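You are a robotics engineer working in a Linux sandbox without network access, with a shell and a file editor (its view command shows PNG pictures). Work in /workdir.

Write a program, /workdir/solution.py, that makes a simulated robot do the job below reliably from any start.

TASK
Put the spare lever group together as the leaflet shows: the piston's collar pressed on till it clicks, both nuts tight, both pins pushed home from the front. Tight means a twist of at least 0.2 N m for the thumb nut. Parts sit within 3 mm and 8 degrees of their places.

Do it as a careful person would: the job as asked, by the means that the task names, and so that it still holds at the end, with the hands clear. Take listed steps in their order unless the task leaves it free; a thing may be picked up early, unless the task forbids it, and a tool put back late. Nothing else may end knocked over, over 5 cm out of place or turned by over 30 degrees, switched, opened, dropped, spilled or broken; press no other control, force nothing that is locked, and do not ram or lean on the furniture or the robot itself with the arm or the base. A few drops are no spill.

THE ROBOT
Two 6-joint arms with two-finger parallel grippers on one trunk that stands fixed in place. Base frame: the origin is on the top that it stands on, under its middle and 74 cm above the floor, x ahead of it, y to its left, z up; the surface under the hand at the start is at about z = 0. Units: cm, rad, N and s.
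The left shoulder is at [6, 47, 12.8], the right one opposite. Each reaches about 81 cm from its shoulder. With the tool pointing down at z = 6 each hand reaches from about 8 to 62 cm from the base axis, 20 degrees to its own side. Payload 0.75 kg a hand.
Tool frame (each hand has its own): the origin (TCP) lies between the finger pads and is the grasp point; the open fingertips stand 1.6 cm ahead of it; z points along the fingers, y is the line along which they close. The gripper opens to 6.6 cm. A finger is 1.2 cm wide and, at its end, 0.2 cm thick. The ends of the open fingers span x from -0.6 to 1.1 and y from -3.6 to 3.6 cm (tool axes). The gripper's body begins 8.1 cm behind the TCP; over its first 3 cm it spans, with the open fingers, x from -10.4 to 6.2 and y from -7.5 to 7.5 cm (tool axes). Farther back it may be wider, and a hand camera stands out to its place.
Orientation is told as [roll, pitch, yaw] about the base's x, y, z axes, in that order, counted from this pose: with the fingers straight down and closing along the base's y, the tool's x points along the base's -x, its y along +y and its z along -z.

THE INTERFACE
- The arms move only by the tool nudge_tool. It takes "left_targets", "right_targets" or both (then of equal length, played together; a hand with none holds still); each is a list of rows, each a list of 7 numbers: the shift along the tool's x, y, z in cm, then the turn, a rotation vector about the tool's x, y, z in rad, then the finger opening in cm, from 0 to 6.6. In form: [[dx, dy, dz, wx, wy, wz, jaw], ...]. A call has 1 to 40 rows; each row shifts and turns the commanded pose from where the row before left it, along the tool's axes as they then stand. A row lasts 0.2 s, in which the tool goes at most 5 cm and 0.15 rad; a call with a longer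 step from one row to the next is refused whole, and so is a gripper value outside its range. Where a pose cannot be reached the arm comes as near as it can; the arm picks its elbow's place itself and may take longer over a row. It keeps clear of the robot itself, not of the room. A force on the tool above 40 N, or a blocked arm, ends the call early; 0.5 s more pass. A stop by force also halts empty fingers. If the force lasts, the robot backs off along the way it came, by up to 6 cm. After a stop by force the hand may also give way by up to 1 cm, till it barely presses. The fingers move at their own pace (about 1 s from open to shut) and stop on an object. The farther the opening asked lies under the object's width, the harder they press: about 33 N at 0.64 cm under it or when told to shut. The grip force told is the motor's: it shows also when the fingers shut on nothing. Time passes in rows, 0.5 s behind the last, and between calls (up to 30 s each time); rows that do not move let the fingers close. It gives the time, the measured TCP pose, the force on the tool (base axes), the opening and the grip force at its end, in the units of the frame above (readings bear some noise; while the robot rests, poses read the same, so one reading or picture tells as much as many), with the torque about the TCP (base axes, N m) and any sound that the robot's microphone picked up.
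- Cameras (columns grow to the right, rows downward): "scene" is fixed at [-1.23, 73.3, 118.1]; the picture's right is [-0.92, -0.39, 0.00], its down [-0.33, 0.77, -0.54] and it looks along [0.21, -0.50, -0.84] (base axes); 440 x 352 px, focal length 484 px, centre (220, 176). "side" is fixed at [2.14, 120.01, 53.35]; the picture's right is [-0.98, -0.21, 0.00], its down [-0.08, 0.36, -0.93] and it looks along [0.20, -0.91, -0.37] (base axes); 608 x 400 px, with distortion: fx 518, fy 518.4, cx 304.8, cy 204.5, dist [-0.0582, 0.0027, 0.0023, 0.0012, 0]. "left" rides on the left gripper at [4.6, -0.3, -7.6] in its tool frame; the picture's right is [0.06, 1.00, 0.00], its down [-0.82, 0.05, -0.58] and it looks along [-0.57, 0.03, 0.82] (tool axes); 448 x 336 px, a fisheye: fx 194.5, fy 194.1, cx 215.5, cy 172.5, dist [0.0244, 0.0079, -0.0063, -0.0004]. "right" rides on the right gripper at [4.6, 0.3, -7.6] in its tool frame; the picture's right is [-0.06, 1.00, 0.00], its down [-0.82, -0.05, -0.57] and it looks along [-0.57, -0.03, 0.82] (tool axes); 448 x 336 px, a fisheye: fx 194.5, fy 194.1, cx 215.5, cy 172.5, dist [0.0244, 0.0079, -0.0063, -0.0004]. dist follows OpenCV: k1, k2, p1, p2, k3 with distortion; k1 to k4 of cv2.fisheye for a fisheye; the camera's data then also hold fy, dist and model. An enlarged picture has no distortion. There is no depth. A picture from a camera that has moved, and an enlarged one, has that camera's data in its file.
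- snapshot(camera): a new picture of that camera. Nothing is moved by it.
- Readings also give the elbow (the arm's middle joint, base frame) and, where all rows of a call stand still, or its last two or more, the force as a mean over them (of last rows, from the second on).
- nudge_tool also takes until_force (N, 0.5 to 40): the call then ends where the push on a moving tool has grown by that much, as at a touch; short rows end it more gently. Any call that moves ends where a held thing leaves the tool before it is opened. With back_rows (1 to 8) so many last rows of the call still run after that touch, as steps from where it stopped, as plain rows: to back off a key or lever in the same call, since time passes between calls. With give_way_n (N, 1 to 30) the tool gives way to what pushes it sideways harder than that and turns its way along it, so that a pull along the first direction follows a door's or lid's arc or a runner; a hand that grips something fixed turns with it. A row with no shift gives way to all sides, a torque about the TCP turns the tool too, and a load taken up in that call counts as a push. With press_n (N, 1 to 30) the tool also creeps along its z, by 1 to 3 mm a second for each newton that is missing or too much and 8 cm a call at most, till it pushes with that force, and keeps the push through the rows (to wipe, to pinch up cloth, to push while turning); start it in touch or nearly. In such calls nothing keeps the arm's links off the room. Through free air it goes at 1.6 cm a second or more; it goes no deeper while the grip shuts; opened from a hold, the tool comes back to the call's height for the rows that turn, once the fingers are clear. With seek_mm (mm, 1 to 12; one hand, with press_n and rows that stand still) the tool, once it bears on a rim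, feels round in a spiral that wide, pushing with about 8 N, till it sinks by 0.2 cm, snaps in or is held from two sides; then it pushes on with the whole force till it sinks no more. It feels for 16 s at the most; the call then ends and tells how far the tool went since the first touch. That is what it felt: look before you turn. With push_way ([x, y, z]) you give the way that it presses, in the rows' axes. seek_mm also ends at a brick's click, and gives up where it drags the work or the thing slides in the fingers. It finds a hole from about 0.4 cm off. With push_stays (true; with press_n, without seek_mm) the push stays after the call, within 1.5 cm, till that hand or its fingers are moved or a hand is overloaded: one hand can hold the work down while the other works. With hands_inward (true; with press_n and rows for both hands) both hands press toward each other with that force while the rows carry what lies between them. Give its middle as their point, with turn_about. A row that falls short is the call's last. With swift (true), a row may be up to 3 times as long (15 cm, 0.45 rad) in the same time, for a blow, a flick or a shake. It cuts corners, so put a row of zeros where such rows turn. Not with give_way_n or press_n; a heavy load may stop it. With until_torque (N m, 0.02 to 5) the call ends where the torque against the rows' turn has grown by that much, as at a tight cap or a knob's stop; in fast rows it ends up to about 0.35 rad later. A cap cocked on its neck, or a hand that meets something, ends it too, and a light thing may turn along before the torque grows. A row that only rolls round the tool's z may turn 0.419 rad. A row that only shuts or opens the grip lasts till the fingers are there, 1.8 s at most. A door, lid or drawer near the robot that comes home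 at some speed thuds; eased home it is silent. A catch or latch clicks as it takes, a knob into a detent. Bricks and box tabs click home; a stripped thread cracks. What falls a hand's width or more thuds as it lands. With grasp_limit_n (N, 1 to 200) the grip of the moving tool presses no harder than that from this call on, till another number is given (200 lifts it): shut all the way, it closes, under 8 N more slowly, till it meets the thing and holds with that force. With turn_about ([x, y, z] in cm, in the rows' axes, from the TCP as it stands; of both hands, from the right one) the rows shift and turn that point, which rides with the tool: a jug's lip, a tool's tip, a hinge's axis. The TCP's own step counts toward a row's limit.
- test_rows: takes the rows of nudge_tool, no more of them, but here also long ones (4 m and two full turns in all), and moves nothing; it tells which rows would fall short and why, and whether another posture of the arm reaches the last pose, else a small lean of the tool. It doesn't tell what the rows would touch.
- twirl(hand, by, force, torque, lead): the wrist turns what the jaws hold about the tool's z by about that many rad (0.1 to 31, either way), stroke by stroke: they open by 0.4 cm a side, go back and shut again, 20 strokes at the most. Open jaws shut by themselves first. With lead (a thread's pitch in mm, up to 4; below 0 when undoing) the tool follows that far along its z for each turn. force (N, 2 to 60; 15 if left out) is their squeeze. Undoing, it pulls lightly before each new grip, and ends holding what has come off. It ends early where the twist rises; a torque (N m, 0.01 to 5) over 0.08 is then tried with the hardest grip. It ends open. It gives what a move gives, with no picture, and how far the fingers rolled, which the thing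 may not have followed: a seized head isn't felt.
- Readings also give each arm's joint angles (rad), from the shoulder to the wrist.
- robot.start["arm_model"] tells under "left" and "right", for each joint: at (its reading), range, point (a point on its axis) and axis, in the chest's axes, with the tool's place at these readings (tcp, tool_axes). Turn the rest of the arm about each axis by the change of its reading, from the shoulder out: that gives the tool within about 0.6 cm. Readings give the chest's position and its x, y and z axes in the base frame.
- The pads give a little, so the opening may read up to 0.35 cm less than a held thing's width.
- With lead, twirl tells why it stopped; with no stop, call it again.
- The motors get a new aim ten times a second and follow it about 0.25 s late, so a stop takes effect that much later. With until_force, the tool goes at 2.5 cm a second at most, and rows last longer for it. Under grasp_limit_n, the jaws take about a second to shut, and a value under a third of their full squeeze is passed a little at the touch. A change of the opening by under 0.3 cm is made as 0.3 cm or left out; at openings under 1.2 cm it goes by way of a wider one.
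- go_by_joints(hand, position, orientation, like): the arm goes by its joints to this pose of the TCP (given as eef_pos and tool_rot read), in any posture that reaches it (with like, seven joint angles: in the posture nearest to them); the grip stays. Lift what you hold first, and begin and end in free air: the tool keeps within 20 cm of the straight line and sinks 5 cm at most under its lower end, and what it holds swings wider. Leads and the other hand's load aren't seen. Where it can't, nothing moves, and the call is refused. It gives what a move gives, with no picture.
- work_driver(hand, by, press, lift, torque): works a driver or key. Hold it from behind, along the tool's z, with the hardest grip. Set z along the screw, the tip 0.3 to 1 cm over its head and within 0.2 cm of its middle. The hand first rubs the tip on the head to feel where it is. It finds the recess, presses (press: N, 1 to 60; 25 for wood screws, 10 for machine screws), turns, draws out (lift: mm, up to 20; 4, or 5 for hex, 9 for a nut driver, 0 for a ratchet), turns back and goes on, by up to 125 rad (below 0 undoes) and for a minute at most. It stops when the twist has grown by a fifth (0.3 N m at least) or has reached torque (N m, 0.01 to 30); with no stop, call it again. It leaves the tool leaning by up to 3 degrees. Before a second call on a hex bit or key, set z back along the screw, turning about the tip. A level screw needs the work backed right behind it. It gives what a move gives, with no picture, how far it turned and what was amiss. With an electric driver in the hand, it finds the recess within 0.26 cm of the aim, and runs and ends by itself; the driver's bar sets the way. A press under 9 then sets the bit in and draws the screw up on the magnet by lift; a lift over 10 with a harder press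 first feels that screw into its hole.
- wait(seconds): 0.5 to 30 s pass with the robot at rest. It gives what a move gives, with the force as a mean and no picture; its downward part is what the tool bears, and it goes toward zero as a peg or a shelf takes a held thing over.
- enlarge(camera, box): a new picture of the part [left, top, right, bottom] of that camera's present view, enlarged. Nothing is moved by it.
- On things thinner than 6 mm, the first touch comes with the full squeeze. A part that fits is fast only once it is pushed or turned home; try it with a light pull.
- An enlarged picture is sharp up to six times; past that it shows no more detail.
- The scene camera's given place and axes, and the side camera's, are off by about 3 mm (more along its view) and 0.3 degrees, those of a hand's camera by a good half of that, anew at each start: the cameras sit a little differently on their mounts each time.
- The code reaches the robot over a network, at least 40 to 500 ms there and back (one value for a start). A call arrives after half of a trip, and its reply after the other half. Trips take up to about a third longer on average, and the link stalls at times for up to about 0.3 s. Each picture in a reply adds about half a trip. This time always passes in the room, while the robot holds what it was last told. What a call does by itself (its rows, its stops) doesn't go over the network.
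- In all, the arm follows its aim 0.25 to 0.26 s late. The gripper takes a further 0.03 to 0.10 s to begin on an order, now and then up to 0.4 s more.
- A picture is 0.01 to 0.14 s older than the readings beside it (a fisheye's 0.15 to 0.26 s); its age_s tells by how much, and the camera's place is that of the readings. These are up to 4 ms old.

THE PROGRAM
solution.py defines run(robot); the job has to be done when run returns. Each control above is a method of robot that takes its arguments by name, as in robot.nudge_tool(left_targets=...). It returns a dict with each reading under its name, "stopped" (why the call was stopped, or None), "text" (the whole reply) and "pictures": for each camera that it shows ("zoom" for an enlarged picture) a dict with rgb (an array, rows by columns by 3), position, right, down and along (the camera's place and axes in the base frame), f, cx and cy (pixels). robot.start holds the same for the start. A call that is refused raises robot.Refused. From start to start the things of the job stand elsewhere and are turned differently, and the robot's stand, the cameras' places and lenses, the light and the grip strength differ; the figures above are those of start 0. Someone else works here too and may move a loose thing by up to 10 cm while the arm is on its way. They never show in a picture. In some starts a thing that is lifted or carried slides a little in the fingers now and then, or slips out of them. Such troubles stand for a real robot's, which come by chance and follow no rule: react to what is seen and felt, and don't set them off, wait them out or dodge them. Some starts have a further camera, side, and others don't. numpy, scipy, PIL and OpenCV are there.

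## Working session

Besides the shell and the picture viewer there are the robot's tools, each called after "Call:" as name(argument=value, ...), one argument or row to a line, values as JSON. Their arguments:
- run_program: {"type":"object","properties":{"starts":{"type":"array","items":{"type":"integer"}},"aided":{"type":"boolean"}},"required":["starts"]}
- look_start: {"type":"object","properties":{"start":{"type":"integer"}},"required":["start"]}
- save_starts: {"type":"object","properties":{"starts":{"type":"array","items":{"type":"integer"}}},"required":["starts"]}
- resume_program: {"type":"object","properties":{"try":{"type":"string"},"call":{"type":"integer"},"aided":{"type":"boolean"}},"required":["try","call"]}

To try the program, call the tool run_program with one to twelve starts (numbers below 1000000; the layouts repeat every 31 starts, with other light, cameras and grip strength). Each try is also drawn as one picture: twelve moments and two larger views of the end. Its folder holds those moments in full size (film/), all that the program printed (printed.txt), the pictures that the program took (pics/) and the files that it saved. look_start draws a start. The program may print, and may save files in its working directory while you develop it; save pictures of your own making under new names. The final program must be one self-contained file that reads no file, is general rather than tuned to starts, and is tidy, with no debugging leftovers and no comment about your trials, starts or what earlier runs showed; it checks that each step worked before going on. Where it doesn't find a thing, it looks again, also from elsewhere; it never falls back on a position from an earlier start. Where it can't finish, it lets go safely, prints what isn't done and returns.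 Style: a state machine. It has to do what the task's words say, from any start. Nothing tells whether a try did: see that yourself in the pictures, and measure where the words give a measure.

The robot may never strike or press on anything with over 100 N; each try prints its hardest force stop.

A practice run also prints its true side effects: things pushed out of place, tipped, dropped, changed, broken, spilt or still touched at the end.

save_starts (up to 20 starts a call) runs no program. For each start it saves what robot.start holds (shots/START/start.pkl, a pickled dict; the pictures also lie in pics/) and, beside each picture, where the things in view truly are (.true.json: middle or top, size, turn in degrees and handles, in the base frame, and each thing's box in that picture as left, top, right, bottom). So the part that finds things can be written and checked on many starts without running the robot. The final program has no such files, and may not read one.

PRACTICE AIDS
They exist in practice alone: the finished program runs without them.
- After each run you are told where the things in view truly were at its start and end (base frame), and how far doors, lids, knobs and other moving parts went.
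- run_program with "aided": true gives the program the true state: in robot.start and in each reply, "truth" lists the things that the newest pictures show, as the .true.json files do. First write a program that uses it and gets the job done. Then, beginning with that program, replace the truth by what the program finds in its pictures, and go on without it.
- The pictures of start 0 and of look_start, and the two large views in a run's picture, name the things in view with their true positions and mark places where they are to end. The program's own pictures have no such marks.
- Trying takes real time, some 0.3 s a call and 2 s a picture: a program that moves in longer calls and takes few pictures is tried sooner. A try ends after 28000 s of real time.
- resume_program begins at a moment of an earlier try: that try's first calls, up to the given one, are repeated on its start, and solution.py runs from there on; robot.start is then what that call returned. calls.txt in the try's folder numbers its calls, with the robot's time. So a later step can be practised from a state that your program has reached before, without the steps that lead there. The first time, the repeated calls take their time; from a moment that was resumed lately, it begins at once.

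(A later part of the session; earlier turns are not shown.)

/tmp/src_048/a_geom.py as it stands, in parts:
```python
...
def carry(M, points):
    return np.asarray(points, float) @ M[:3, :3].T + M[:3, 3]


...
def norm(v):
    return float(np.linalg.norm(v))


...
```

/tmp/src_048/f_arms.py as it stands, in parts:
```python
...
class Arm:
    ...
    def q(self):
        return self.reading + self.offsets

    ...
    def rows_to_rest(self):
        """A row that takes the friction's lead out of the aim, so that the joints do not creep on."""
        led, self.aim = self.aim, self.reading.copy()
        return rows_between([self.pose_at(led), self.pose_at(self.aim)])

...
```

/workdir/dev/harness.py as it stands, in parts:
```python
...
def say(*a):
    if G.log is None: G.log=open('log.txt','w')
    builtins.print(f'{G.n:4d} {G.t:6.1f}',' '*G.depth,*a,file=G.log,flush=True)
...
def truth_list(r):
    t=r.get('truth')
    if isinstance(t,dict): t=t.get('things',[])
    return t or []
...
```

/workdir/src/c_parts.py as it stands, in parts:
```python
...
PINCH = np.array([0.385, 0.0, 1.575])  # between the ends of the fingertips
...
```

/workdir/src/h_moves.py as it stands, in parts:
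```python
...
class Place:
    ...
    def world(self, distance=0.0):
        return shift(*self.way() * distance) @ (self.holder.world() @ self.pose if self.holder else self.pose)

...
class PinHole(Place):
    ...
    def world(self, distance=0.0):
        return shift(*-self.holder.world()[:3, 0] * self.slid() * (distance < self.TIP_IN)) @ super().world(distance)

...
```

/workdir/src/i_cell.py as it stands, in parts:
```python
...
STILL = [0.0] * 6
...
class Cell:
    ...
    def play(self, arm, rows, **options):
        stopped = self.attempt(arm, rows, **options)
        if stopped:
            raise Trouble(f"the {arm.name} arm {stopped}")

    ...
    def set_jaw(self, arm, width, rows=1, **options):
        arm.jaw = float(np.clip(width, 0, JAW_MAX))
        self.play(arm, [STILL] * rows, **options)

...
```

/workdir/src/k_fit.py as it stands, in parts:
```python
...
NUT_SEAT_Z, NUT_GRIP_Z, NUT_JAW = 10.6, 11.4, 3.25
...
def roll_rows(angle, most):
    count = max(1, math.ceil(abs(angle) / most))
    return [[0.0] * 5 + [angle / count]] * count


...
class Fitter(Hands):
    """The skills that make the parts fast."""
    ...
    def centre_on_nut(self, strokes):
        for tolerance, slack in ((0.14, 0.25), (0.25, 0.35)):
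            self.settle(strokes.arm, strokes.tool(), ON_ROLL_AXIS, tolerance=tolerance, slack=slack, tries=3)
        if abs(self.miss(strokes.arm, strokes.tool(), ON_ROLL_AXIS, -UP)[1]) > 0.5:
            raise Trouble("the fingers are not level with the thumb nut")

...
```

```bash
cd /workdir && cat dev/x7.py && cat dev/build.py && ls runs/060_start154 && grep -a CHECKPOINT runs/060_start154/log.txt
```

```text
_print=print
def print(*a):
    say('PRINT',*a); _print(f'[{G.n}]',' '.join(map(str,a)).replace('Trouble while trying to','T:')[:105])
def state_traced(name):
    f=getattr(Job,name)
    @functools.wraps(f)
    def g(self):
        if name=='choose' and DEV.get('ck',1):
            k=sum(s.done for s in self.steps)
            if k!=getattr(G,'k',-1) and not self.cell.missing():
                G.k=k; self.state=self.choose; checkpoint(self,f'{k:02d}')
                if k>=DEV.get('stop',99): return None
        if name!='choose': say('STATE',name,'|',self.step.text,f'| real {time.time()-G.t0:.0f} cpu {time.process_time():.0f}')
        try: r=f(self)
        except Trouble:
            say('TRACE',' < '.join(f.name for f in traceback.extract_tb(sys.exc_info()[2])[::-1] if f.name not in('g','wrapped','w')))
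            G.nt=getattr(G,'nt',0)+1
            if G.nt<5: checkpoint(self,f't{G.n}')
            raise
        if name in('fetch','make_room') and r==self.fit: say('PLAN',self.move.arm.name,f'cost {self.move.cost:.2f} grip {self.move.grip.cost:.2f}','home' if self.move.place is self.step.place else 'RELAY')
        return r
    setattr(Job,name,g)
for n in ('survey','draw_closer','choose','search','fetch','make_room','fit','check','fasten','recover','give_up','finish'): state_traced(n)
TRIES_A_STEP=DEV.get('tries',TRIES_A_STEP)
def run(robot):
    tap=Tap(robot)
    try:
        if DEV.get('from_'):
            job=restore(DEV['from_'],tap); job.cell.robot=tap; G.last=robot.start; G.k=sum(s.done for s in job.steps)
            for s_ in job.steps: s_.__dict__.setdefault('relays',0)
            for s_ in job.steps:
                if s_.thing.kind is PIN and s_.place and not isinstance(s_.place,PinHole): s_.place.__class__=PinHole; s_.place.slides=s_.place.pose[0,3]<-1
            if DEV.get('hook'): exec(DEV['hook'])
            if 'ck_t' in DEV['from_']: job.step.troubles+=1; job.state=job.recover
        else: job=Job(tap)
        job.run()
    except Exception:
        say(traceback.format_exc()); _print(traceback.format_exc()[-600:])
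    finish()
"""python3 dev/build.py [experiment.py] [KEY=value ...]: builds solution.py; with no arguments the clean one."""
import sys,glob
src=''.join(open(f).read().rstrip('\n')+'\n\n\n' for f in sorted(glob.glob('/workdir/src/*.py'))).rstrip('\n')+'\n'
args=sys.argv[1:]
if args:
    opts={a.split('=')[0]:eval(a.split('=',1)[1]) for a in args if '=' in a}
    src+='\nDEV = '+repr(opts)+'\n'+open('/workdir/dev/harness.py').read()
    for a in args:
        if a.endswith('.py'): src+='\n'+open('/workdir/dev/'+a).read()
open('/workdir/solution.py','w').write(src)
compile(src,'solution.py','exec'); print(len(src.splitlines()),'lines')
calls.pkl
calls.txt
ck_00.pkl
ck_01.pkl
ck_02.pkl
ck_03.pkl
ck_04.pkl
ck_05.pkl
ck_06.pkl
ck_07.pkl
ck_08.pkl
ck_09.pkl
ck_10.pkl
ck_11.pkl
ck_12.pkl
ck_13.pkl
ck_14.pkl
ck_15.pkl
ck_16.pkl
ck_17.pkl
ck_18.pkl
ck_19.pkl
ck_20.pkl
ck_t202.pkl
film
film.png
log.txt
pics
printed.txt
solution.py
v0004.jpg
v0006.jpg
v0008.jpg
v0012.jpg
v0014.jpg
v0016.jpg
v0018.jpg
v0019.jpg
v0020.jpg
v0022.jpg
v0024.jpg
v0026.jpg
v0027.jpg
v0029.jpg
v0030.jpg
v0037.jpg
v0038.jpg
v0039.jpg
v0046.jpg
v0047.jpg
v0048.jpg
v0050.jpg
v0051.jpg
v0055.jpg
v0056.jpg
v0060.jpg
v0062.jpg
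v0065.jpg
v0066.jpg
v0067.jpg
v0078.jpg
v0085.jpg
v0090.jpg
v0098.jpg
v0100.jpg
v0107.jpg
v0111.jpg
v0113.jpg
v0124.jpg
v0129.jpg
v0130.jpg
v0132.jpg
v0140.jpg
v0144.jpg
v0146.jpg
v0158.jpg
v0163.jpg
v0165.jpg
v0172.jpg
v0176.jpg
v0178.jpg
v0188.jpg
v0194.jpg
v0199.jpg
v0201.jpg
v0202.jpg
v0206.jpg
v0207.jpg
v0208.jpg
v0212.jpg
v0214.jpg
v0220.jpg
v0224.jpg
v0226.jpg
v0236.jpg
v0243.jpg
v0248.jpg
v0250.jpg
v0256.jpg
v0260.jpg
v0262.jpg
v0270.jpg
v0280.jpg
v0285.jpg
v0287.jpg
v0293.jpg
v0297.jpg
v0299.jpg
v0303.jpg
v0312.jpg
v0316.jpg
v0319.jpg
v0338.jpg
v0339.jpg
v0341.jpg
v0347.jpg
v0351.jpg
v0360.jpg
v0367.jpg
v0369.jpg
v0375.jpg
v0380.jpg
v0382.jpg
v0389.jpg
v0398.jpg
v0400.jpg
v0417.jpg
v0418.jpg
v0420.jpg
v0427.jpg
v0432.jpg
v0435.jpg
v0441.jpg
v0445.jpg
v0453.jpg
v0461.jpg
v0467.jpg
v0475.jpg
v0483.jpg
v0487.jpg
v0495.jpg
v0496.jpg
v0498.jpg
v0506.jpg
v0510.jpg
v0517.jpg
v0524.jpg
v0526.jpg
v0532.jpg
v0536.jpg
v0540.jpg
v0550.jpg
v0554.jpg
v0558.jpg
v0567.jpg
v0571.jpg
v0577.jpg
v0582.jpg
v0587.jpg
v0591.jpg
v0596.jpg
v0604.jpg
v0609.jpg
v0615.jpg
v0620.jpg
v0639.jpg
v0647.jpg
v0652.jpg
v0658.jpg
v0663.jpg
v0683.jpg
v0685.jpg
v0698.jpg
v0699.jpg
v0701.jpg
v0708.jpg
v0712.jpg
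v0721.jpg
v0728.jpg
v0730.jpg
v0738.jpg
v0742.jpg
v0744.jpg
v0754.jpg
v0762.jpg
v0763.jpg
v0765.jpg
v0775.jpg
v0778.jpg
v0782.jpg
v0785.jpg
v0790.jpg
v0797.jpg
v0804.jpg
v0806.jpg
v0814.jpg
v0818.jpg
v0820.jpg
v0829.jpg
v0830.jpg
v0838.jpg
v0839.jpg
v0841.jpg
v0851.jpg
v0854.jpg
v0857.jpg
v0860.jpg
v0865.jpg
v0872.jpg
v0879.jpg
v0881.jpg
v0887.jpg
v0891.jpg
v0893.jpg
v0902.jpg
v0903.jpg
v0907.jpg
v0909.jpg
v0920.jpg
v0925.jpg
v0927.jpg
v0939.jpg
  91  121.8  CHECKPOINT 00 91
 124  172.3  CHECKPOINT 01 124
 158  225.4  CHECKPOINT 02 158
 194  284.9  CHECKPOINT 03 194
 202  297.5  CHECKPOINT t202 202
 243  352.1  CHECKPOINT 04 243
 280  408.7  CHECKPOINT 05 280
 312  456.4  CHECKPOINT 06 312
 331  488.5  CHECKPOINT 07 331
 410  626.6  CHECKPOINT 08 410
 445  680.8  CHECKPOINT 09 445
 488  799.5  CHECKPOINT 10 488
 554  903.0  CHECKPOINT 11 554
 592 1006.6  CHECKPOINT 12 592
 634 1090.1  CHECKPOINT 13 634
 678 1195.6  CHECKPOINT 14 678
 691 1214.3  CHECKPOINT 15 691
 754 1320.3  CHECKPOINT 16 754
 830 1454.7  CHECKPOINT 17 830
 903 1586.5  CHECKPOINT 18 903
 921 1610.6  CHECKPOINT 19 921
 940 1633.2  CHECKPOINT 20 940
```

```bash
cd /workdir && cat src/l_job.py && cat src/i_cell.py
```

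```text
# ---------------------------------------------------------------- the job

TRIES_A_STEP = 7
EASY_REACH = 59.7
SEATED_WITHIN = 0.3, math.radians(6)


class Step:
    """A step of the leaflet: a part to bring to its place, or an `action` on a part that is there."""

    def __init__(self, text, thing, place=None, guides=(), action=None):
        self.text, self.thing, self.place, self.guides, self.action = text, thing, place, list(guides), action
        self.done, self.troubles, self.relays, self.shunned = False, 0, 0, []


class Job:
    """The state machine: each state does its work and gives the next state."""

    def __init__(self, robot):
        self.cell = cell = Fitter(robot)
        head, board, liner, piston = (cell.add(kind) for kind in (HEAD, BOARD, LINER, PISTON))
        low_seal, high_seal, collar, spacer, *nuts = (cell.add(kind) for kind in (SEAL, SEAL, COLLAR, SPACER, NUT, NUT))
        cover, lever, *pins = stocked = [cell.add(kind) for kind, _ in ON_BOARD]
        for thing, (kind, pose) in zip(stocked, ON_BOARD):
            berth = Place(board, pose, 2.9, axis=FRONT) if kind is PIN else None
            thing.put(pose, spread(0.06, 0.03, 0.006, 0.008), board, berth)
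        self.head, self.piston, on_rod = head, piston, [head, piston]

        def seat(text, thing, guides, z, *way_in):
            return Step(text, thing, Place(head, shift(z=z), *way_in), guides)

        self.steps = [
            seat("put the liner in", liner, [head], 3.2, 6.5, 1.15, [5.92]),
            seat("put the piston in", piston, [head], 3.0, 7.2, 0.05, [6.6]),
            seat("put the first seal on", low_seal, on_rod, 3.8, 12.6, 5.75, [12.0, 5.8]),
            seat("put the spacer ring on", spacer, on_rod, 4.6, 11.8, 4.9, [11.2, 5.0]),
            seat("put the second seal on", high_seal, on_rod, 5.4, 11.0, 4.15, [10.4, 4.2]),
            seat("put the collar on", collar, on_rod, 6.2, 10.2, 4.4, [9.6, 7.8]),
            Step("press the collar till it clicks", collar, action=partial(cell.press_collar, collar, piston)),
            seat("put the cover on", cover, on_rod, 9.6, 6.8, 1.85, [6.2, 1.92])]
        for nut, y in zip(nuts, (STUD_Y, -STUD_Y)):
            self.steps += [Step("start a thumb nut", nut, Place(head, shift(0, y, 11.3), 1.2, 0.7), [head]),
                           Step("run a thumb nut down", nut, action=partial(self.turn_nut, nut, cell.run_down))]
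        self.steps += [Step("tighten a thumb nut", nut, action=partial(self.turn_nut, nut, cell.tighten))
                       for nut in reversed(nuts)]
        self.steps += [Step("turn the piston rod into line", piston, action=partial(cell.square_piston, piston)),
                       Step("put the lever on", lever, Place(head, shift(0.08, 0, PIVOT_Z), 2.6, 0.05, [1.8]), on_rod)]
        self.steps += [Step("put a pin in", pin, PinHole(lever, x, slides=x == POST_X), [lever, head])
                       for pin, x in zip(pins, (POST_X, 0.0))]
        self.steps += [Step("push a pin home", pin, action=partial(cell.push_pin, pin)) for pin in reversed(pins)]
        self.step, self.move, self.state = self.steps[0], None, self.survey

    def run(self):
        while self.state:
            try:
                self.state = self.state()
            except (Trouble, self.cell.robot.Refused) as trouble:
                print(f"Trouble while trying to {self.step.text}: {trouble}")
                self.step.troubles += 1
                self.state = {self.give_up: self.finish, self.finish: None}.get(self.state, self.recover)
        undone = [step.text for step in self.steps if not step.done]
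        print("Not done: " + "; ".join(undone) if undone else "The lever group is put together.")

    def survey(self):
        self.cell.survey()
        return self.draw_closer

    def draw_closer(self):
        if self.head.found and min(norm((self.head.pose[:3, 3] - arm.shoulder)[:2]) for arm in self.cell.arms) > EASY_REACH:
            self.cell.draw_closer(self.head)
        return self.choose

    def choose(self):
        cell = self.cell
        for step in self.steps:
            step.done &= step.thing.berth is not None
        if all(step.done for step in self.steps):
            return self.finish
        self.step = step = next(step for step in self.steps if not step.done)
        if max(step.troubles, step.relays) >= TRIES_A_STEP:
            return self.give_up
        if cell.missing():
            return self.search
        if step.action:
            return self.fasten
        if step.thing.berth is step.place:
            return self.check
        return self.fit if any(arm.held for arm in cell.arms) else self.fetch

    def search(self):
        self.cell.search()
        for thing in self.cell.missing():
            thing.may_have_fallen = True
        if self.cell.missing():
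            raise Trouble("not found: " + ", ".join(thing.kind.name for thing in self.cell.missing()))
        return self.choose

    def fetch(self):
        cell, thing = self.cell, self.step.thing
        cell.reckon_with(thing.kind.kg)
        move = first_move(thing, self.step.place, cell.rooms(thing), self.step.shunned)
        if move is None:
            return self.make_room
        self.move = move
        cell.take(thing, move)
        return self.fit

    def make_room(self):
        """There is no grip for the step's part; take a loose part that is near it away."""
        cell, thing = self.cell, self.step.thing
        loose = [t for t in cell.things if t is not thing and t.kind in ALIKE and not t.holder]
        for other in sorted(loose, key=lambda t: norm(t.middle() - thing.middle())):
            move = move_away(other, thing.middle(), cell.rooms(other))
            if move:
                self.move = move
                cell.take(other, move)
                return self.fit
        raise Trouble(f"no grip for the {thing.kind.name}")

    def fit(self):
        cell, step, arm, place = self.cell, self.step, self.move.arm, self.move.place
        thing, home = arm.held, place is step.place
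        turn = cell.bring(arm, place, step.guides if home else [])
        if home and thing.kind is NUT:
            cell.start_nut(arm, place, turn)
        cell.let_go(arm, place, turn)
        if home:
            return self.check
        step.relays += 1
        cell.sight(arm, thing)
        return self.choose

    def check(self):
        """See or feel that the part is in its place; if it is not, it is taken again from where it is."""
        cell, step, arm = self.cell, self.step, self.move.arm
        thing, kind = step.thing, step.thing.kind
        if kind is COVER:
            arm, height = cell.press_cover(thing, self.piston)
            step.done = abs(height) < 0.35
            if not step.done:
                thing.put(shift(z=height) @ thing.pose, spread(0.2, 0.3, 0.08, 0.06), thing.holder, thing.berth)
                cell.look(arm, [thing])
        elif kind is PIN:
            cell.doubt_after_push(step.place)
            cell.sight_all(arm, step.guides[::-1])
            step.done = cell.gauge_pin(arm, thing) < 0.8 and step.place.slid() < 0.55
        elif kind in STACKED:
            cameras = [arm.camera, cell.other(arm).camera, *cell.fixed_cameras]
            step.done = any(cell.sees_stacked(camera, thing) for camera in cameras)
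            if not step.done:
                thing.lose([thing.whereabouts(), thing.taken_from])
                raise Trouble(f"the {kind.name} is not seen in the liner")
        else:
            seat = thing.pose
            cell.belief.loosen(thing, spread(0.15 * (kind is LEVER), 0.3, 0.02, 0.02))
            if not cell.look(arm, [*step.guides[:1], thing])[-1]:
                cell.sight(arm, thing)
            off = gap(seat, thing.pose)
            thing.correct(np.r_[UP * max(0.0, -off[2]), 0, 0, 0])
            step.done = max(norm(off[:2]), off[2]) < SEATED_WITHIN[0] and norm(off[3:5]) < SEATED_WITHIN[1]
        if not step.done:
            return self.take_again()
        return self.choose

    def take_again(self):
        print(f"The {self.step.thing.kind.name} is not in its place; taking it again.")
        self.step.troubles += 1
        return self.fetch if self.step.troubles < TRIES_A_STEP else self.give_up

    def fasten(self):
        self.step.action()
        self.step.done = True
        return self.choose

    def turn_nut(self, nut, how):
        strokes = self.cell.grasp_nut(nut)
        how(strokes)
        self.cell.withdraw(strokes.arm, [nut])

    def recover(self):
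        """Get both hands into free air; a part that keeps giving trouble is set down and gripped anew."""
        cell = self.cell
        if self.step.troubles > TRIES_A_STEP + 2:
            return self.give_up
        if self.move and self.step.troubles > 1:
            self.step.shunned.append(self.move)
        for arm in cell.arms:
            cell.check_load(arm, self.move and self.move.place)
            cell.retreat(arm)
            thing = arm.held
            if thing and self.step.troubles % 2 == 0 and cell.set_down(arm):
                cell.sight(arm, thing)
        return self.survey if cell.clutter is Unsurveyed else self.choose

    def give_up(self):
        for arm in self.cell.arms:
            if arm.held:
                self.cell.set_down(arm, anyhow=True)
        return self.finish

    def finish(self):
        for arm in self.cell.arms:
            self.cell.park(arm)


def run(robot):
    Job(robot).run()
# ---------------------------------------------------------------- the robot and its table

STILL = [0.0] * 6
BODY_MARGIN = 3.3  # the robot keeps its hands about this far from its own body


class Trouble(Exception):
    """A step did not go as meant."""


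class Cell:
    """The robot with what is known of the things before it: moving, looking and gripping."""

    def __init__(self, robot):
        self.robot, self.belief = robot, Belief()
        self.arms = [Arm(name, robot.start, self.belief) for name in ("left", "right")]
        self.fixed_cameras = [Camera(self.belief, name, data) for name, data in robot.start["pictures"].items()
                              if name not in ("left", "right")]
        self.things, self.clutter, self.snapped = [], Unsurveyed, False

    def add(self, kind):
        self.things.append(Thing(self.belief, kind))
        return self.things[-1]

    def other(self, arm):
        return self.arms[arm is self.arms[0]]

    def stands(self, margin=0.0):
        """The parts of the robot that stay where they are."""
        solids = [column(4.7 + margin, 0, 6), column(3.3 + margin, 6, 24)]
        for arm in self.arms:
            at = shift(*arm.shoulder[:2])
            solids += [column(10.5, 0, 0.9, at=at), column(6.5 + margin, 0, 8, at=at), column(5 + margin, 8, 18, at=at)]
        return solids

    def solids(self, without=()):
        """The solids of the things; one that is lost may still be where it was."""
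        return [s for t in self.things if t.placed and t not in without for s in t.solids()]

    def room(self, arm, without=(), alone=False):
        """All that the arm has to keep clear of; `alone` takes the other arm to be out of the way."""
        others = [] if alone else self.other(arm).solids()
        return Room(self.stands(BODY_MARGIN) + self.solids([*without, arm.held]) + others, self.clutter)

    # moving

    def note(self, reply):
        for arm in self.arms:
            arm.read(reply)
        heard = " ".join(line for line in reply["text"].splitlines() if line.startswith("heard"))
        self.snapped |= "snap" in heard or "click" in heard
        return reply

    def attempt(self, arm, rows, **options):
        """Play rows, with the jaw as it is where they do not set it; tells why the robot stopped, if it did."""
        for first in range(0, len(rows), 40):
            targets = [(row + [arm.jaw])[:7] for row in rows[first:first + 40]]
            reply = self.note(self.robot.nudge_tool(**{arm.name + "_targets": targets}, **options))
            if reply["stopped"]:
                arm.forget_aim()
                return reply["stopped"]
            if "out of reach" in reply["text"]:
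                arm.lose_aim()
                return "fell short"
        return ""

    def play(self, arm, rows, **options):
        stopped = self.attempt(arm, rows, **options)
        if stopped:
            raise Trouble(f"the {arm.name} arm {stopped}")

    def drive(self, arm, postures, speed, free=True):
        """Move through postures at `speed` cm a row; unless the way is `free`, a shortfall is taken as a touch."""
        before = arm.q
        self.play(arm, arm.rows_through(postures, speed) + [STILL])
        far, short = np.abs(arm.q - before).max(), gap(arm.world(), arm.pose_at(postures[-1]))
        if norm(short[:3]) > 3.0 or norm(short[3:]) > 0.15:
            arm.lose_aim()
            raise Trouble(f"the {arm.name} arm did not get there")
        if free or norm(short[:3]) < 0.35:
            arm.book(far, free)
        self.belief.loosen(arm, np.eye(6) * 1e-6 * min(1.0, far / 0.5 + 0.01))

    def load_of(self, arm):
        return carry(arm.held.pose, arm.held.kind.points) if arm.held else NO_LOAD

    def route(self, arm, goal):
        return route(arm, goal, max(arm.width, arm.jaw), self.room(arm), self.load_of(arm))

    def travel(self, arm, goal, on_top=None):
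        """Go to a posture in free air; `on_top` is called before the way down."""
        legs = self.route(arm, goal)
        if legs is None:
            raise Trouble(f"no free way for the {arm.name} arm")
        for postures, speed, then in zip(legs, (3.2, 2.5), (on_top, None)):
            postures = [b for a, b in zip([arm.q, *postures], postures) if np.abs(b - a).max() > 0.01]
            if postures:
                self.drive(arm, postures, speed)
            if then:
                then(arm)

    def miss(self, arm, goal, point, way):
        """How far `point` (in the tool's frame) is off its goal across and along `way`, and the turn that is left."""
        here = arm.world()
        off = carry(goal, point) - carry(here, point)
        return norm(off - way * (off @ way)), float(off @ way), norm(gap(here, goal)[3:])

    def step(self, arm, goal, point, way, along, speed, free):
        q = arm.reach(goal, 1.0)
        if q is None:
            raise Trouble(f"out of the {arm.name} arm's reach")
        if np.abs(q - arm.q).max() < 0.05:
            q = arm.step_toward(goal, point, way, along)
        self.drive(arm, [q], speed, free)

    def settle(self, arm, goal, point=PINCH, way=-UP, tolerance=0.08, slack=0.2, tries=5, speed=0.6):
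        """Correct the tool's pose till `point` is within `tolerance` of its goal, and within `slack` along `way`."""
        for _ in range(tries):
            across, along, turn = self.miss(arm, goal, point, way)
            if across < tolerance and abs(along) < slack and turn < 0.012 + 0.05 * tolerance:
                break
            self.step(arm, goal, point, way, 0.6 * slack, speed, True)

    def ease(self, arm, goal, step, point=PINCH):
        """Go straight to a pose in corrected steps, unless something holds the tool back; tells how far is left."""
        first, last = arm.world() @ shift(*point), goal @ shift(*point)
        line = last[:3, 3] - first[:3, 3]
        way, count = unit(line), max(1, int(math.ceil(norm(line) / step - 0.2)))
        for done in range(1, count + 3):
            pose = blend(first, last, min(1.0, done / count)) @ shift(*-np.array(point))
            self.step(arm, pose, point, way, 0.07, 0.35, False)
            short = self.miss(arm, pose, point, way)[1]
            if short > 0.45 or done >= count and short < 0.12:
                break
        return self.miss(arm, goal, point, way)[1]

    def shove(self, arm, way, distance):
        """Move the arm's aim straight on, whatever holds the tool; tells how far the tool went, or None if it was stopped."""
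        before, aim = carry(arm.world(), PINCH), arm.pose_at(arm.aim + arm.offsets)
        goal = arm_angles(arm.shoulder, shift(*way * distance) @ aim) - arm.offsets
        rows = rows_between([arm.pose_at(q) for q in np.linspace(arm.aim, goal, int(abs(distance) / 0.2) + 2)])
        arm.aim = goal
        stopped = self.attempt(arm, rows + [STILL] * 3)
        return None if stopped else float((carry(arm.world(), PINCH) - before) @ way)

    def set_jaw(self, arm, width, rows=1, **options):
        arm.jaw = float(np.clip(width, 0, JAW_MAX))
        self.play(arm, [STILL] * rows, **options)

    # looking

    def picture(self, camera, points=None, least=90):
        """A new picture; enlarged round these points, if there are any."""
        if points is None:
            return Picture(self.robot.snapshot(camera=camera.name)["pictures"][camera.name])
        lens = camera.lens
        uv = lens.project(carry(inv(camera.world()), points))
        low, high = uv.min(0) - 8, uv.max(0) + 8
        grow = np.maximum(least - (high - low), 0) / 2
        limits = ((lens.centre - (130, 170), lens.centre + (130, 110)) if lens.lens == "fisheye"
                  else ((0, 0), (lens.width, lens.height)))
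        low = np.clip(low - grow, np.maximum(limits[0], 0), np.subtract(limits[1], least))
        high = np.clip(high + grow, low + least, limits[1])
        return Picture(self.robot.enlarge(camera=camera.name, box=[int(v) for v in (*low, *high)])["pictures"]["zoom"])

    def view(self, camera, points=None):
        picture = self.picture(camera, points, 60)
        arms = [s for arm in self.arms if arm is not camera.holder for s in arm.solids()]
        return View(picture, camera, self.stands() + arms)

    def blockers(self, camera, thing):
        """What may hide a part of this thing from the camera, in the camera's axes."""
        back = inv(camera.world())
        found = []
        if camera.holder:
            found.append((inv(camera.pose), finger_body(camera.holder.width)))
        aim = carry(back, thing.middle())
        for other in self.things:
            spot = carry(back, other.middle())
            apart = math.acos(np.clip(unit(aim) @ unit(spot), -1, 1))
            sizes = sum(math.asin(min(1.0, t.kind.radius / norm(p))) for t, p in ((thing, aim), (other, spot)))
            if other is not thing and not other.lost and apart < sizes + 0.05:
                found.append((back @ other.world(), other.body()))
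        return found

    def is_hidden(self, camera, thing):
        """Whether other things hide nearly all of this one from the camera."""
        seen, whole = (len(edge_samples(camera.lens, thing.body(), inv(camera.world()) @ thing.world(), blockers, 3)[0])
                       for blockers in (self.blockers(camera, thing), ()))
        return seen < 0.2 * whole

    def measure(self, picture, camera, thing, least=0.36, starts=()):
        """Fit a thing to the picture near where it is believed to be, and learn from that; None if it isn't there."""
        expected, blockers = self.belief.expect(camera, thing, thing.kind.radius), self.blockers(camera, thing)
        fits = ([refine(picture, thing.body(), start, *expected[:2], blockers) for start in starts]
                or [locate(picture, thing.body(), *expected[:2], blockers)])
        fit = max(filter(None, fits), key=lambda f: f.score, default=None)
        should_show = len(edge_samples(picture, thing.body(), expected[0], blockers, 4)[0])
        if fit is None or fit.count < max(20, 0.3 * should_show) or fit.score < least:
            return None
        off = gap(expected[0], fit.pose)
        if off @ np.linalg.solve(expected[1], off) > 40:
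            return None
        self.belief.learn(expected, fit)
        return fit

    def measure_fingers(self, arm):
        """Learn how the camera sits on the hand from where it sees the fingertips."""
        tips = carry(arm.world(), [(x, y * (arm.width / 2 + 1.5), z) for x, z in ((-1.5, 0), (1.5, 1.6)) for y in (1, -1)])
        picture = self.picture(arm.camera, tips)
        expected = self.belief.expect(arm.camera, arm.fingers, 4.0)
        fit = locate(picture, finger_body(arm.width), *expected[:2])
        if fit and fit.score > 0.55:
            self.belief.learn(expected, fit)
```

```bash
cd /workdir && cat dev/harness.py | cut -c1-220; cat shots/0/pics/000_scene.true.json | head -c 1200
```

```text
import pickle, time, os, sys, traceback, functools, builtins
from PIL import Image
np.set_printoptions(suppress=True,linewidth=200,precision=2)
class G: n=0; log=None; truth={}; t=0; depth=0; cpu=0; pics=0; t0=time.time(); last=None; calls=[]
def say(*a):
    if G.log is None: G.log=open('log.txt','w')
    builtins.print(f'{G.n:4d} {G.t:6.1f}',' '*G.depth,*a,file=G.log,flush=True)
NAMES={'spare group head':HEAD,'parts board':BOARD,'cylinder liner':LINER,'piston':PISTON,'piston seal':SEAL,'spacer ring':SPACER,'piston collar':COLLAR,'cylinder cover':COVER,'thumb nut':NUT,'hand lever':LEVER,'cross pi
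CENTRE={HEAD:(4,0,7.9),BOARD:(0,0,2.41),LINER:(0,0,3.2),PISTON:(0,0,6.4),SEAL:(0,0,.4),SPACER:(0,0,.4),COLLAR:(0,0,.8),COVER:(0,0,.5),NUT:(0,0,.8),LEVER:(5.42,0,0),PIN:(0,0,.45)}
def all_truths(robot):
    import glob,json
    T=truth_list(robot.start); c=[t['centre'] for t in T if t['name']=='spare group head']
    for i in range(31):
        S=list({(t['name'],tuple(t['centre'])):t for f in glob.glob(f'/workdir/shots/{i}/pics/*.true.json') for t in json.load(open(f))['things']}.values())
        if c and any(t['centre']==c[0] for t in S): return S
    return T
def truth_list(r):
    t=r.get('truth')
    if isinstance(t,dict): t=t.get('things',[])
    return t or []
def true_pose(t):
    k=NAMES[t['name']]; M=flat(*t['centre'],math.radians(t['yaw']))
    if k is PIN: M=M@ALONG_Y
    return M@shift(*-np.array(CENTRE[k]))
def versus(thing):
    c=carry(thing.world(),CENTRE[thing.kind]); ts=[t for t in truth_list(G.last or {}) if NAMES.get(t['name']) is thing.kind]
    if not ts: return ''
    t=min(ts,key=lambda t:norm(c-t['centre']))
    return f"err {c-t['centre']} tilt {math.degrees(tilt_of(thing.world())):.1f}/{t['tilt']} yaw {math.degrees(yaw_of(thing.world())):.1f}/{t['yaw']}"
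class Tap:
    def __init__(s,robot): s.r=robot; s.start=robot.start; s.Refused=robot.Refused
    def __getattr__(s,name):
        f=getattr(s.r,name)
        def call(**k):
            r=f(**k); G.n+=1; G.t=r.get('t',G.t)
            if truth_list(r): G.last=r
            G.calls.append((G.n,name,k,{a:b for a,b in r.items() if a not in('pictures','text')}))
            if name in('enlarge','snapshot'): return r
            h=k.get('hand') or ('left' if 'left_targets' in k else 'right')
            rows=k.get(h+'_targets',[]); o={a:b for a,b in k.items() if 'targets' not in a}
            extra=[l for l in r['text'].splitlines() if not l.startswith(('t:','left','right','chest','truth'))]
            if h+'_eef_pos' in r: say('.',name[:5],h[0],len(rows),o or '','pos',np.array(r[h+'_eef_pos']),'F',np.array(r[h+'_wrist_force']),'M',np.array(r[h+'_moment']),'w',r[h+'_width'],r[h+'_finger_force'],str(extra)[:
            else: say('.',name,r['text'][:400])
            if name not in ('nudge_tool','wait'): say('   ',{a:b for a,b in r.items() if not a.startswith(('left','right','chest','truth','text','pictures'))})
            return r
        return call
    def __reduce__(s): return (str,('robot',))
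def draw(pic,body,pose,blockers,im=None,col=(0,255,255)):
    im=pic.rgb.copy() if im is None else im
    p,t=edge_samples(pic,body,pose,blockers,5,1500)
    if len(p):
        uv,n,_=project_edges(pic,pose,p,t); sure=match_edges(pic,uv,n,1.0)[2]
        for (u,v),k in zip(uv,sure): cv2.circle(im,(int(round(u*16)),int(round(v*16))),10,col if k>0.4 else (255,0,255),-1,cv2.LINE_AA,4)
    return im
def short(a):
    if isinstance(a,(Arm,Camera,Kind)): return a.name
    if isinstance(a,View): return a.camera.name
    if isinstance(a,Thing): return a.kind.name
    if isinstance(a,(float,np.floating)): return f'{a:.2f}'
    if isinstance(a,(int,str,bool)): return str(a)
    return '_'
def traced(cls,*names):
    for name in names:
        if not hasattr(cls,name): continue
        def make(f,name):
            @functools.wraps(f)
            def g(self,*a,**k):
                say(name+'('+','.join(map(short,a))+')'); G.depth+=1
                try: r=f(self,*a,**k)
                finally: G.depth-=1
                if isinstance(r,(float,bool,str,np.bool_)): say(' ->',short(r))
                return r
            return g
        setattr(cls,name,make(getattr(cls,name),name))
_locate=locate
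def locate(*a,**k):
    G.fit=_locate(*a,**k); return G.fit
_measure=Cell.measure
def measure(self,pic,cam,thing,*a,**k):
    t0=time.process_time(); before=thing.world(); rel=self.belief.expect(cam,thing,thing.kind.radius); bl=self.blockers(cam,thing); G.fit=None
    fit=_measure(self,pic,cam,thing,*a,**k); f=fit or G.fit; sd=np.sqrt(np.diag(rel[1]))
    if f:
        off=gap(rel[0],f.pose)
        say('  see',thing.kind.name,'OK' if fit else 'REJECTED',f'score {f.score:.2f} n {f.count} chi {off@np.linalg.solve(rel[1],off):.1f} off',off[:3],np.degrees(off[3:]).round(1),f'sd {sd[:3].max():.2f}',versus(thing)
    else: say('  see',thing.kind.name,'NONE')
    if DEV.get('draw',1):
        pic.over=draw(pic,thing.body(),f.pose if f else rel[0],bl,getattr(pic,'over',None),(0,255,255) if fit else (255,255,0))
        Image.fromarray(pic.over).save(f'v{G.n:04d}.jpg',quality=88)
    return fit
Cell.measure=measure
_settle=Cell.settle
def settle(self,arm,goal,point=PINCH,way=-UP,*a,**k):
    r=_settle(self,arm,goal,point,way,*a,**k); m=self.miss(arm,goal,point,way)
    say(f'  settled across {m[0]:.2f} along {m[1]:.2f} turn {math.degrees(m[2]):.1f} band',arm.friction); return r
Cell.settle=settle
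traced(Cell,'travel','ease')
traced(Hands,'take','bring','let_go','park','withdraw')
def checkpoint(obj,name):
    import types; m=sys.modules.setdefault(__name__,types.ModuleType(__name__)); m.__dict__.update(globals())
    pickle.dump((G.n,obj),open(f'ck_{name}.pkl','wb')); say('CHECKPOINT',name,G.n)
Kind.__reduce__=lambda k:(kind_named,(k.name,))
def kind_named(name): return next(k for k in NAMES.values() if k.name==name)
class Loader(pickle.Unpickler):
    def find_class(s,m,n): return globals()[n] if n in globals() and not m.startswith(('numpy','builtins')) else super().find_class(m,n)
def restore(path,tap):
    G.n,obj=Loader(open(path,'rb')).load(); return obj
def addat(cell,k,pose,cov,holder=None):
    t=cell.add(k); t.put(pose,cov,holder); return t
def aided_things(cell,truths):
    out={}
    for t in truths:
        k=NAMES.get(t['name'])
        if k and not any(norm(carry(x.world(),CENTRE[k])-t['centre'])<1 for x in out.get(k,[])):
            cov=spread(0.15,0.02,0.003,0.02 if k.symmetry else 0.001) if k is not PIN else spread(.1,.1,.02,.02)
            out.setdefault(k,[]).append(addat(cell,k,true_pose(t),cov))
    if BOARD not in out: out[BOARD]=[addat(cell,BOARD,out[COVER][0].pose@inv(ON_BOARD[0][1]),spread(.2,.02,.003,.02))]
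    return out
class BoxClutter:
    def __init__(s,truths):
        S=[]
        for t in truths:
            if t['name'] in NAMES: continue
            M=flat(*t['centre'],math.radians(t['yaw'])); x,y,z=np.array(t['size'])/2
            if 'leaflet' in t['name']: S.append(block(-x,x,-y+2,y,-z,z,at=M))
            else: S.append(block(-x,x,-y,y,-z,z,at=M))
        s.room=Room(S,table=False)
    def distance(s,p): return s.room.distance(p,10.)

_mf=Cell.measure_fingers
def measure_fingers(self,arm):
    G.fit=None; _mf(self,arm); f=G.fit
    say('  fingers',arm.name,f and f'score {f.score:.2f}','mount',arm.camera.pose[:3,3],'sd',np.sqrt(np.diag(self.belief.cov)[arm.camera.slot])[:3])
    if f and DEV.get('draw',1): Image.fromarray(draw(G.pic,finger_body(arm.width),f.pose,[])).save(f'v{G.n:04d}.jpg',quality=88)
Cell.measure_fingers=measure_fingers
_picture=Cell.picture
def picture(self,*a,**k):
    G.pic=_picture(self,*a,**k); return G.pic
Cell.picture=picture
def finish():
    pickle.dump(G.calls,open('calls.pkl','wb'))
    builtins.print('calls',G.n,'t',G.t,'real',round(time.time()-G.t0),'cpu',round(time.process_time()))

_rate=Finder.rate
def rate(self,view,kind,pose,taken):
    r=_rate(self,view,kind,pose,taken)
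    if view.picture.f[0]>view.camera.lens.f[0]*1.2 or DEV.get('rates'): say('   rate',view.camera.name,kind.name,pose[:2,3],f'{r[0]:.2f} edges {G.fit.score if G.fit else 0:.2f}')
    return r
Finder.rate=rate
traced(Finder,'spot','go_to_station','search','search_with')

traced(Hands,'sight','find_load','draw_out','retreat','check_load','approach')
traced(Fitter,'stand_over','push_down','push_pin','press_collar','press_cover','square_piston','start_nut','grasp_nut','run_down','tighten')
traced(Finder,'seen_at_haunt','sight_tongue','check_table','sees_stacked')
traced(Cell,'shove')
{"time_s": 0.0, "things": [{"name": "spare group head", "centre": [27.0, 6.0, 7.9], "size": [21.2, 11.6, 15.8], "yaw": 89.0, "tilt": 0, "foot_top_z": [0.0, 15.8], "box": [188, 128, 253, 210]}, {"name": "cylinder liner", "centre": [47.2, 15.1, 3.2], "size": [6.0, 6.0, 6.4], "yaw": 58.0, "tilt": 0, "foot_top_z": [0.0, 6.4], "box": [130, 166, 154, 195]}, {"name": "piston", "centre": [42.8, 34.7, 6.4], "size": [4.7, 4.7, 12.8], "yaw": -104.0, "tilt": 0, "foot_top_z": [0.0, 12.8], "box": [113, 227, 133, 259]}, {"name": "piston seal", "centre": [23.0, 31.2, 0.4], "size": [4.8, 4.8, 0.8], "yaw": -112.0, "tilt": 0, "foot_top_z": [0.0, 0.8], "box": [189, 257, 207, 276]}, {"name": "piston seal", "centre": [28.5, 39.6, 0.4], "size": [4.8, 4.8, 0.8], "yaw": -136.0, "tilt": 0, "foot_top_z": [0.0, 0.8], "box": [155, 278, 174, 297]}, {"name": "spacer ring", "centre": [39.2, 6.1, 0.4], "size": [4.6, 4.6, 0.8], "yaw": 13.0, "tilt": 0, "foot_top_z": [0.0, 0.8], "box": [175, 164, 191, 179]}, {"name": "cylinder cover", "centre": [29.2, -18.7, 2.3], "size": [5.8, 11.6, 1.0], "yaw": -63.0, "tilt": 0, "foot_top_z": [1.8, 2.8], "box": [227, 108, 265, 126]}, {"name": "hand lever", "centre": [42.4, -19.5, 3
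```

```bash
cd /workdir && cat > dev/x11.py <<'E'
_tighten=Fitter.tighten
def tighten(self,strokes):
    arm=strokes.arm
    def tr(tag):
        r=self.robot.snapshot(camera='scene'); T=truth_list(r)
        r=self.robot.snapshot(camera=arm.name); T=truth_list(r)+T
        p=carry(arm.world(),PINCH)
        n=min((t for t in T if t['name']=='thumb nut'),key=lambda t:norm(p-t['centre']),default=None)
        h=next((t for t in T if t['name']=='spare group head'),None)
        say('EXP',tag,f'roll {math.degrees(arm.q[5]):.0f} twist {-float(arm.moment @ arm.world()[:3, 2]):.2f} w {arm.width:.2f}','nut',n and (n['yaw'],n['centre']),'head',h and (h['yaw'],h['centre'][:2]))
    tr('before')
    r=_tighten(self,strokes)
    tr('after')
    for k in range(3):
        self.centre_on_nut(strokes)
        self.play(arm, arm.rows_to_rest() + [STILL + [0.0]], grasp_limit_n=200); arm.jaw=0.0; roll=arm.q[5]
        tr('grip')
        for i in range(10):
            self.play(arm, roll_rows(0.1, 0.05) + [STILL] * 2); tr(f'{k}.{i}')
        self.set_jaw(arm, NUT_JAW, rows=3)
        arm.aim[5] = arm.reading[5]
        self.play(arm, arm.rows_to_rest() + roll_rows(roll - arm.q[5], 0.3) + [STILL])
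        arm.aim[5] = arm.reading[5]
        tr('released')
    return r
Fitter.tighten=tighten
E
python3 dev/build.py x7.py x11.py tries=5 stop=14 from_="'/workdir/runs/060_start154/ck_12.pkl'"
```

```text
2995 lines
```

Call:
resume_program(
  try="060_start154",
  call=592,
  aided=true,
)

```text
start 154: the program ran to its end; ended at 1361 s after 328 calls; force stops 0; side effects: none; picture: runs/061_start154/film.png
truly, at the start (base frame, cm): spare group head middle [14.6, 24.3, 7.9], turned 166.0 degrees; cylinder liner middle [36.7, 29.6, 3.2], turned 112.0 degrees; piston middle [45.2, 30.8, 6.4], turned -100.0 degrees; piston seal middle [22.2, 39.5, 0.4], turned -91.0 degrees; piston seal middle [10.8, 1.2, 0.4], turned -136.0 degrees; spacer ring middle [33.1, 13.0, 0.4], turned 45.0 degrees; cylinder cover middle [28.0, -16.3, 2.3], turned -84.0 degrees; hand lever middle [40.2, -21.6, 3.9], turned -84.0 degrees; cross pin middle [32.0, -25.4, 3.4], turned -84.0 degrees; cross pin middle [32.5, -30.4, 3.4], turned -84.0 degrees; piston collar middle [41.0, 12.9, 0.8], turned -118.0 degrees; thumb nut middle [22.1, -26.0, 1.6], turned -84.0 degrees; thumb nut middle [22.7, -32.0, 1.6], turned -84.0 degrees; parts board middle [31.2, -22.5, 2.4], turned -84.0 degrees; mill crank middle [36.6, 49.2, 16.3], turned -90.0 degrees; lever group leaflet middle [59.3, 3.6, 13.3], turned -90.0 degrees
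truly, at the end (base frame, cm): spare group head middle [14.6, 24.3, 7.9], turned 166.0 degrees; cylinder liner middle [18.4, 23.2, 6.4], turned 99.0 degrees; piston middle [18.4, 23.3, 9.4], turned -14.0 degrees; piston seal middle [18.4, 23.2, 5.8], turned 164.0 degrees; piston seal middle [18.5, 23.3, 4.2], turned 99.0 degrees; spacer ring middle [18.5, 23.3, 5.0], turned -44.0 degrees; cylinder cover middle [18.4, 23.3, 10.1], turned 166.0 degrees; hand lever middle [40.2, -21.6, 3.9], turned -84.0 degrees; cross pin middle [32.0, -25.4, 3.4], turned -84.0 degrees; cross pin middle [32.5, -30.4, 3.4], turned -84.0 degrees; piston collar middle [18.4, 23.3, 7.1], turned -99.0 degrees; thumb nut middle [19.6, 27.8, 11.4], turned -137.0 degrees; thumb nut middle [17.4, 18.8, 11.4], turned -150.0 degrees; worn cone burr middle [22.6, 46.4, 2.0], turned -90.0 degrees; mill crank middle [36.6, 49.2, 16.3], turned -90.0 degrees; parts board middle [31.2, -22.5, 2.4], turned -84.0 degrees
[920] Not done: turn the piston rod into line; put the lever on; put a pin in; put a pin in; push a pin home; p
calls 920 t 1360.9 real 764 cpu 6
```

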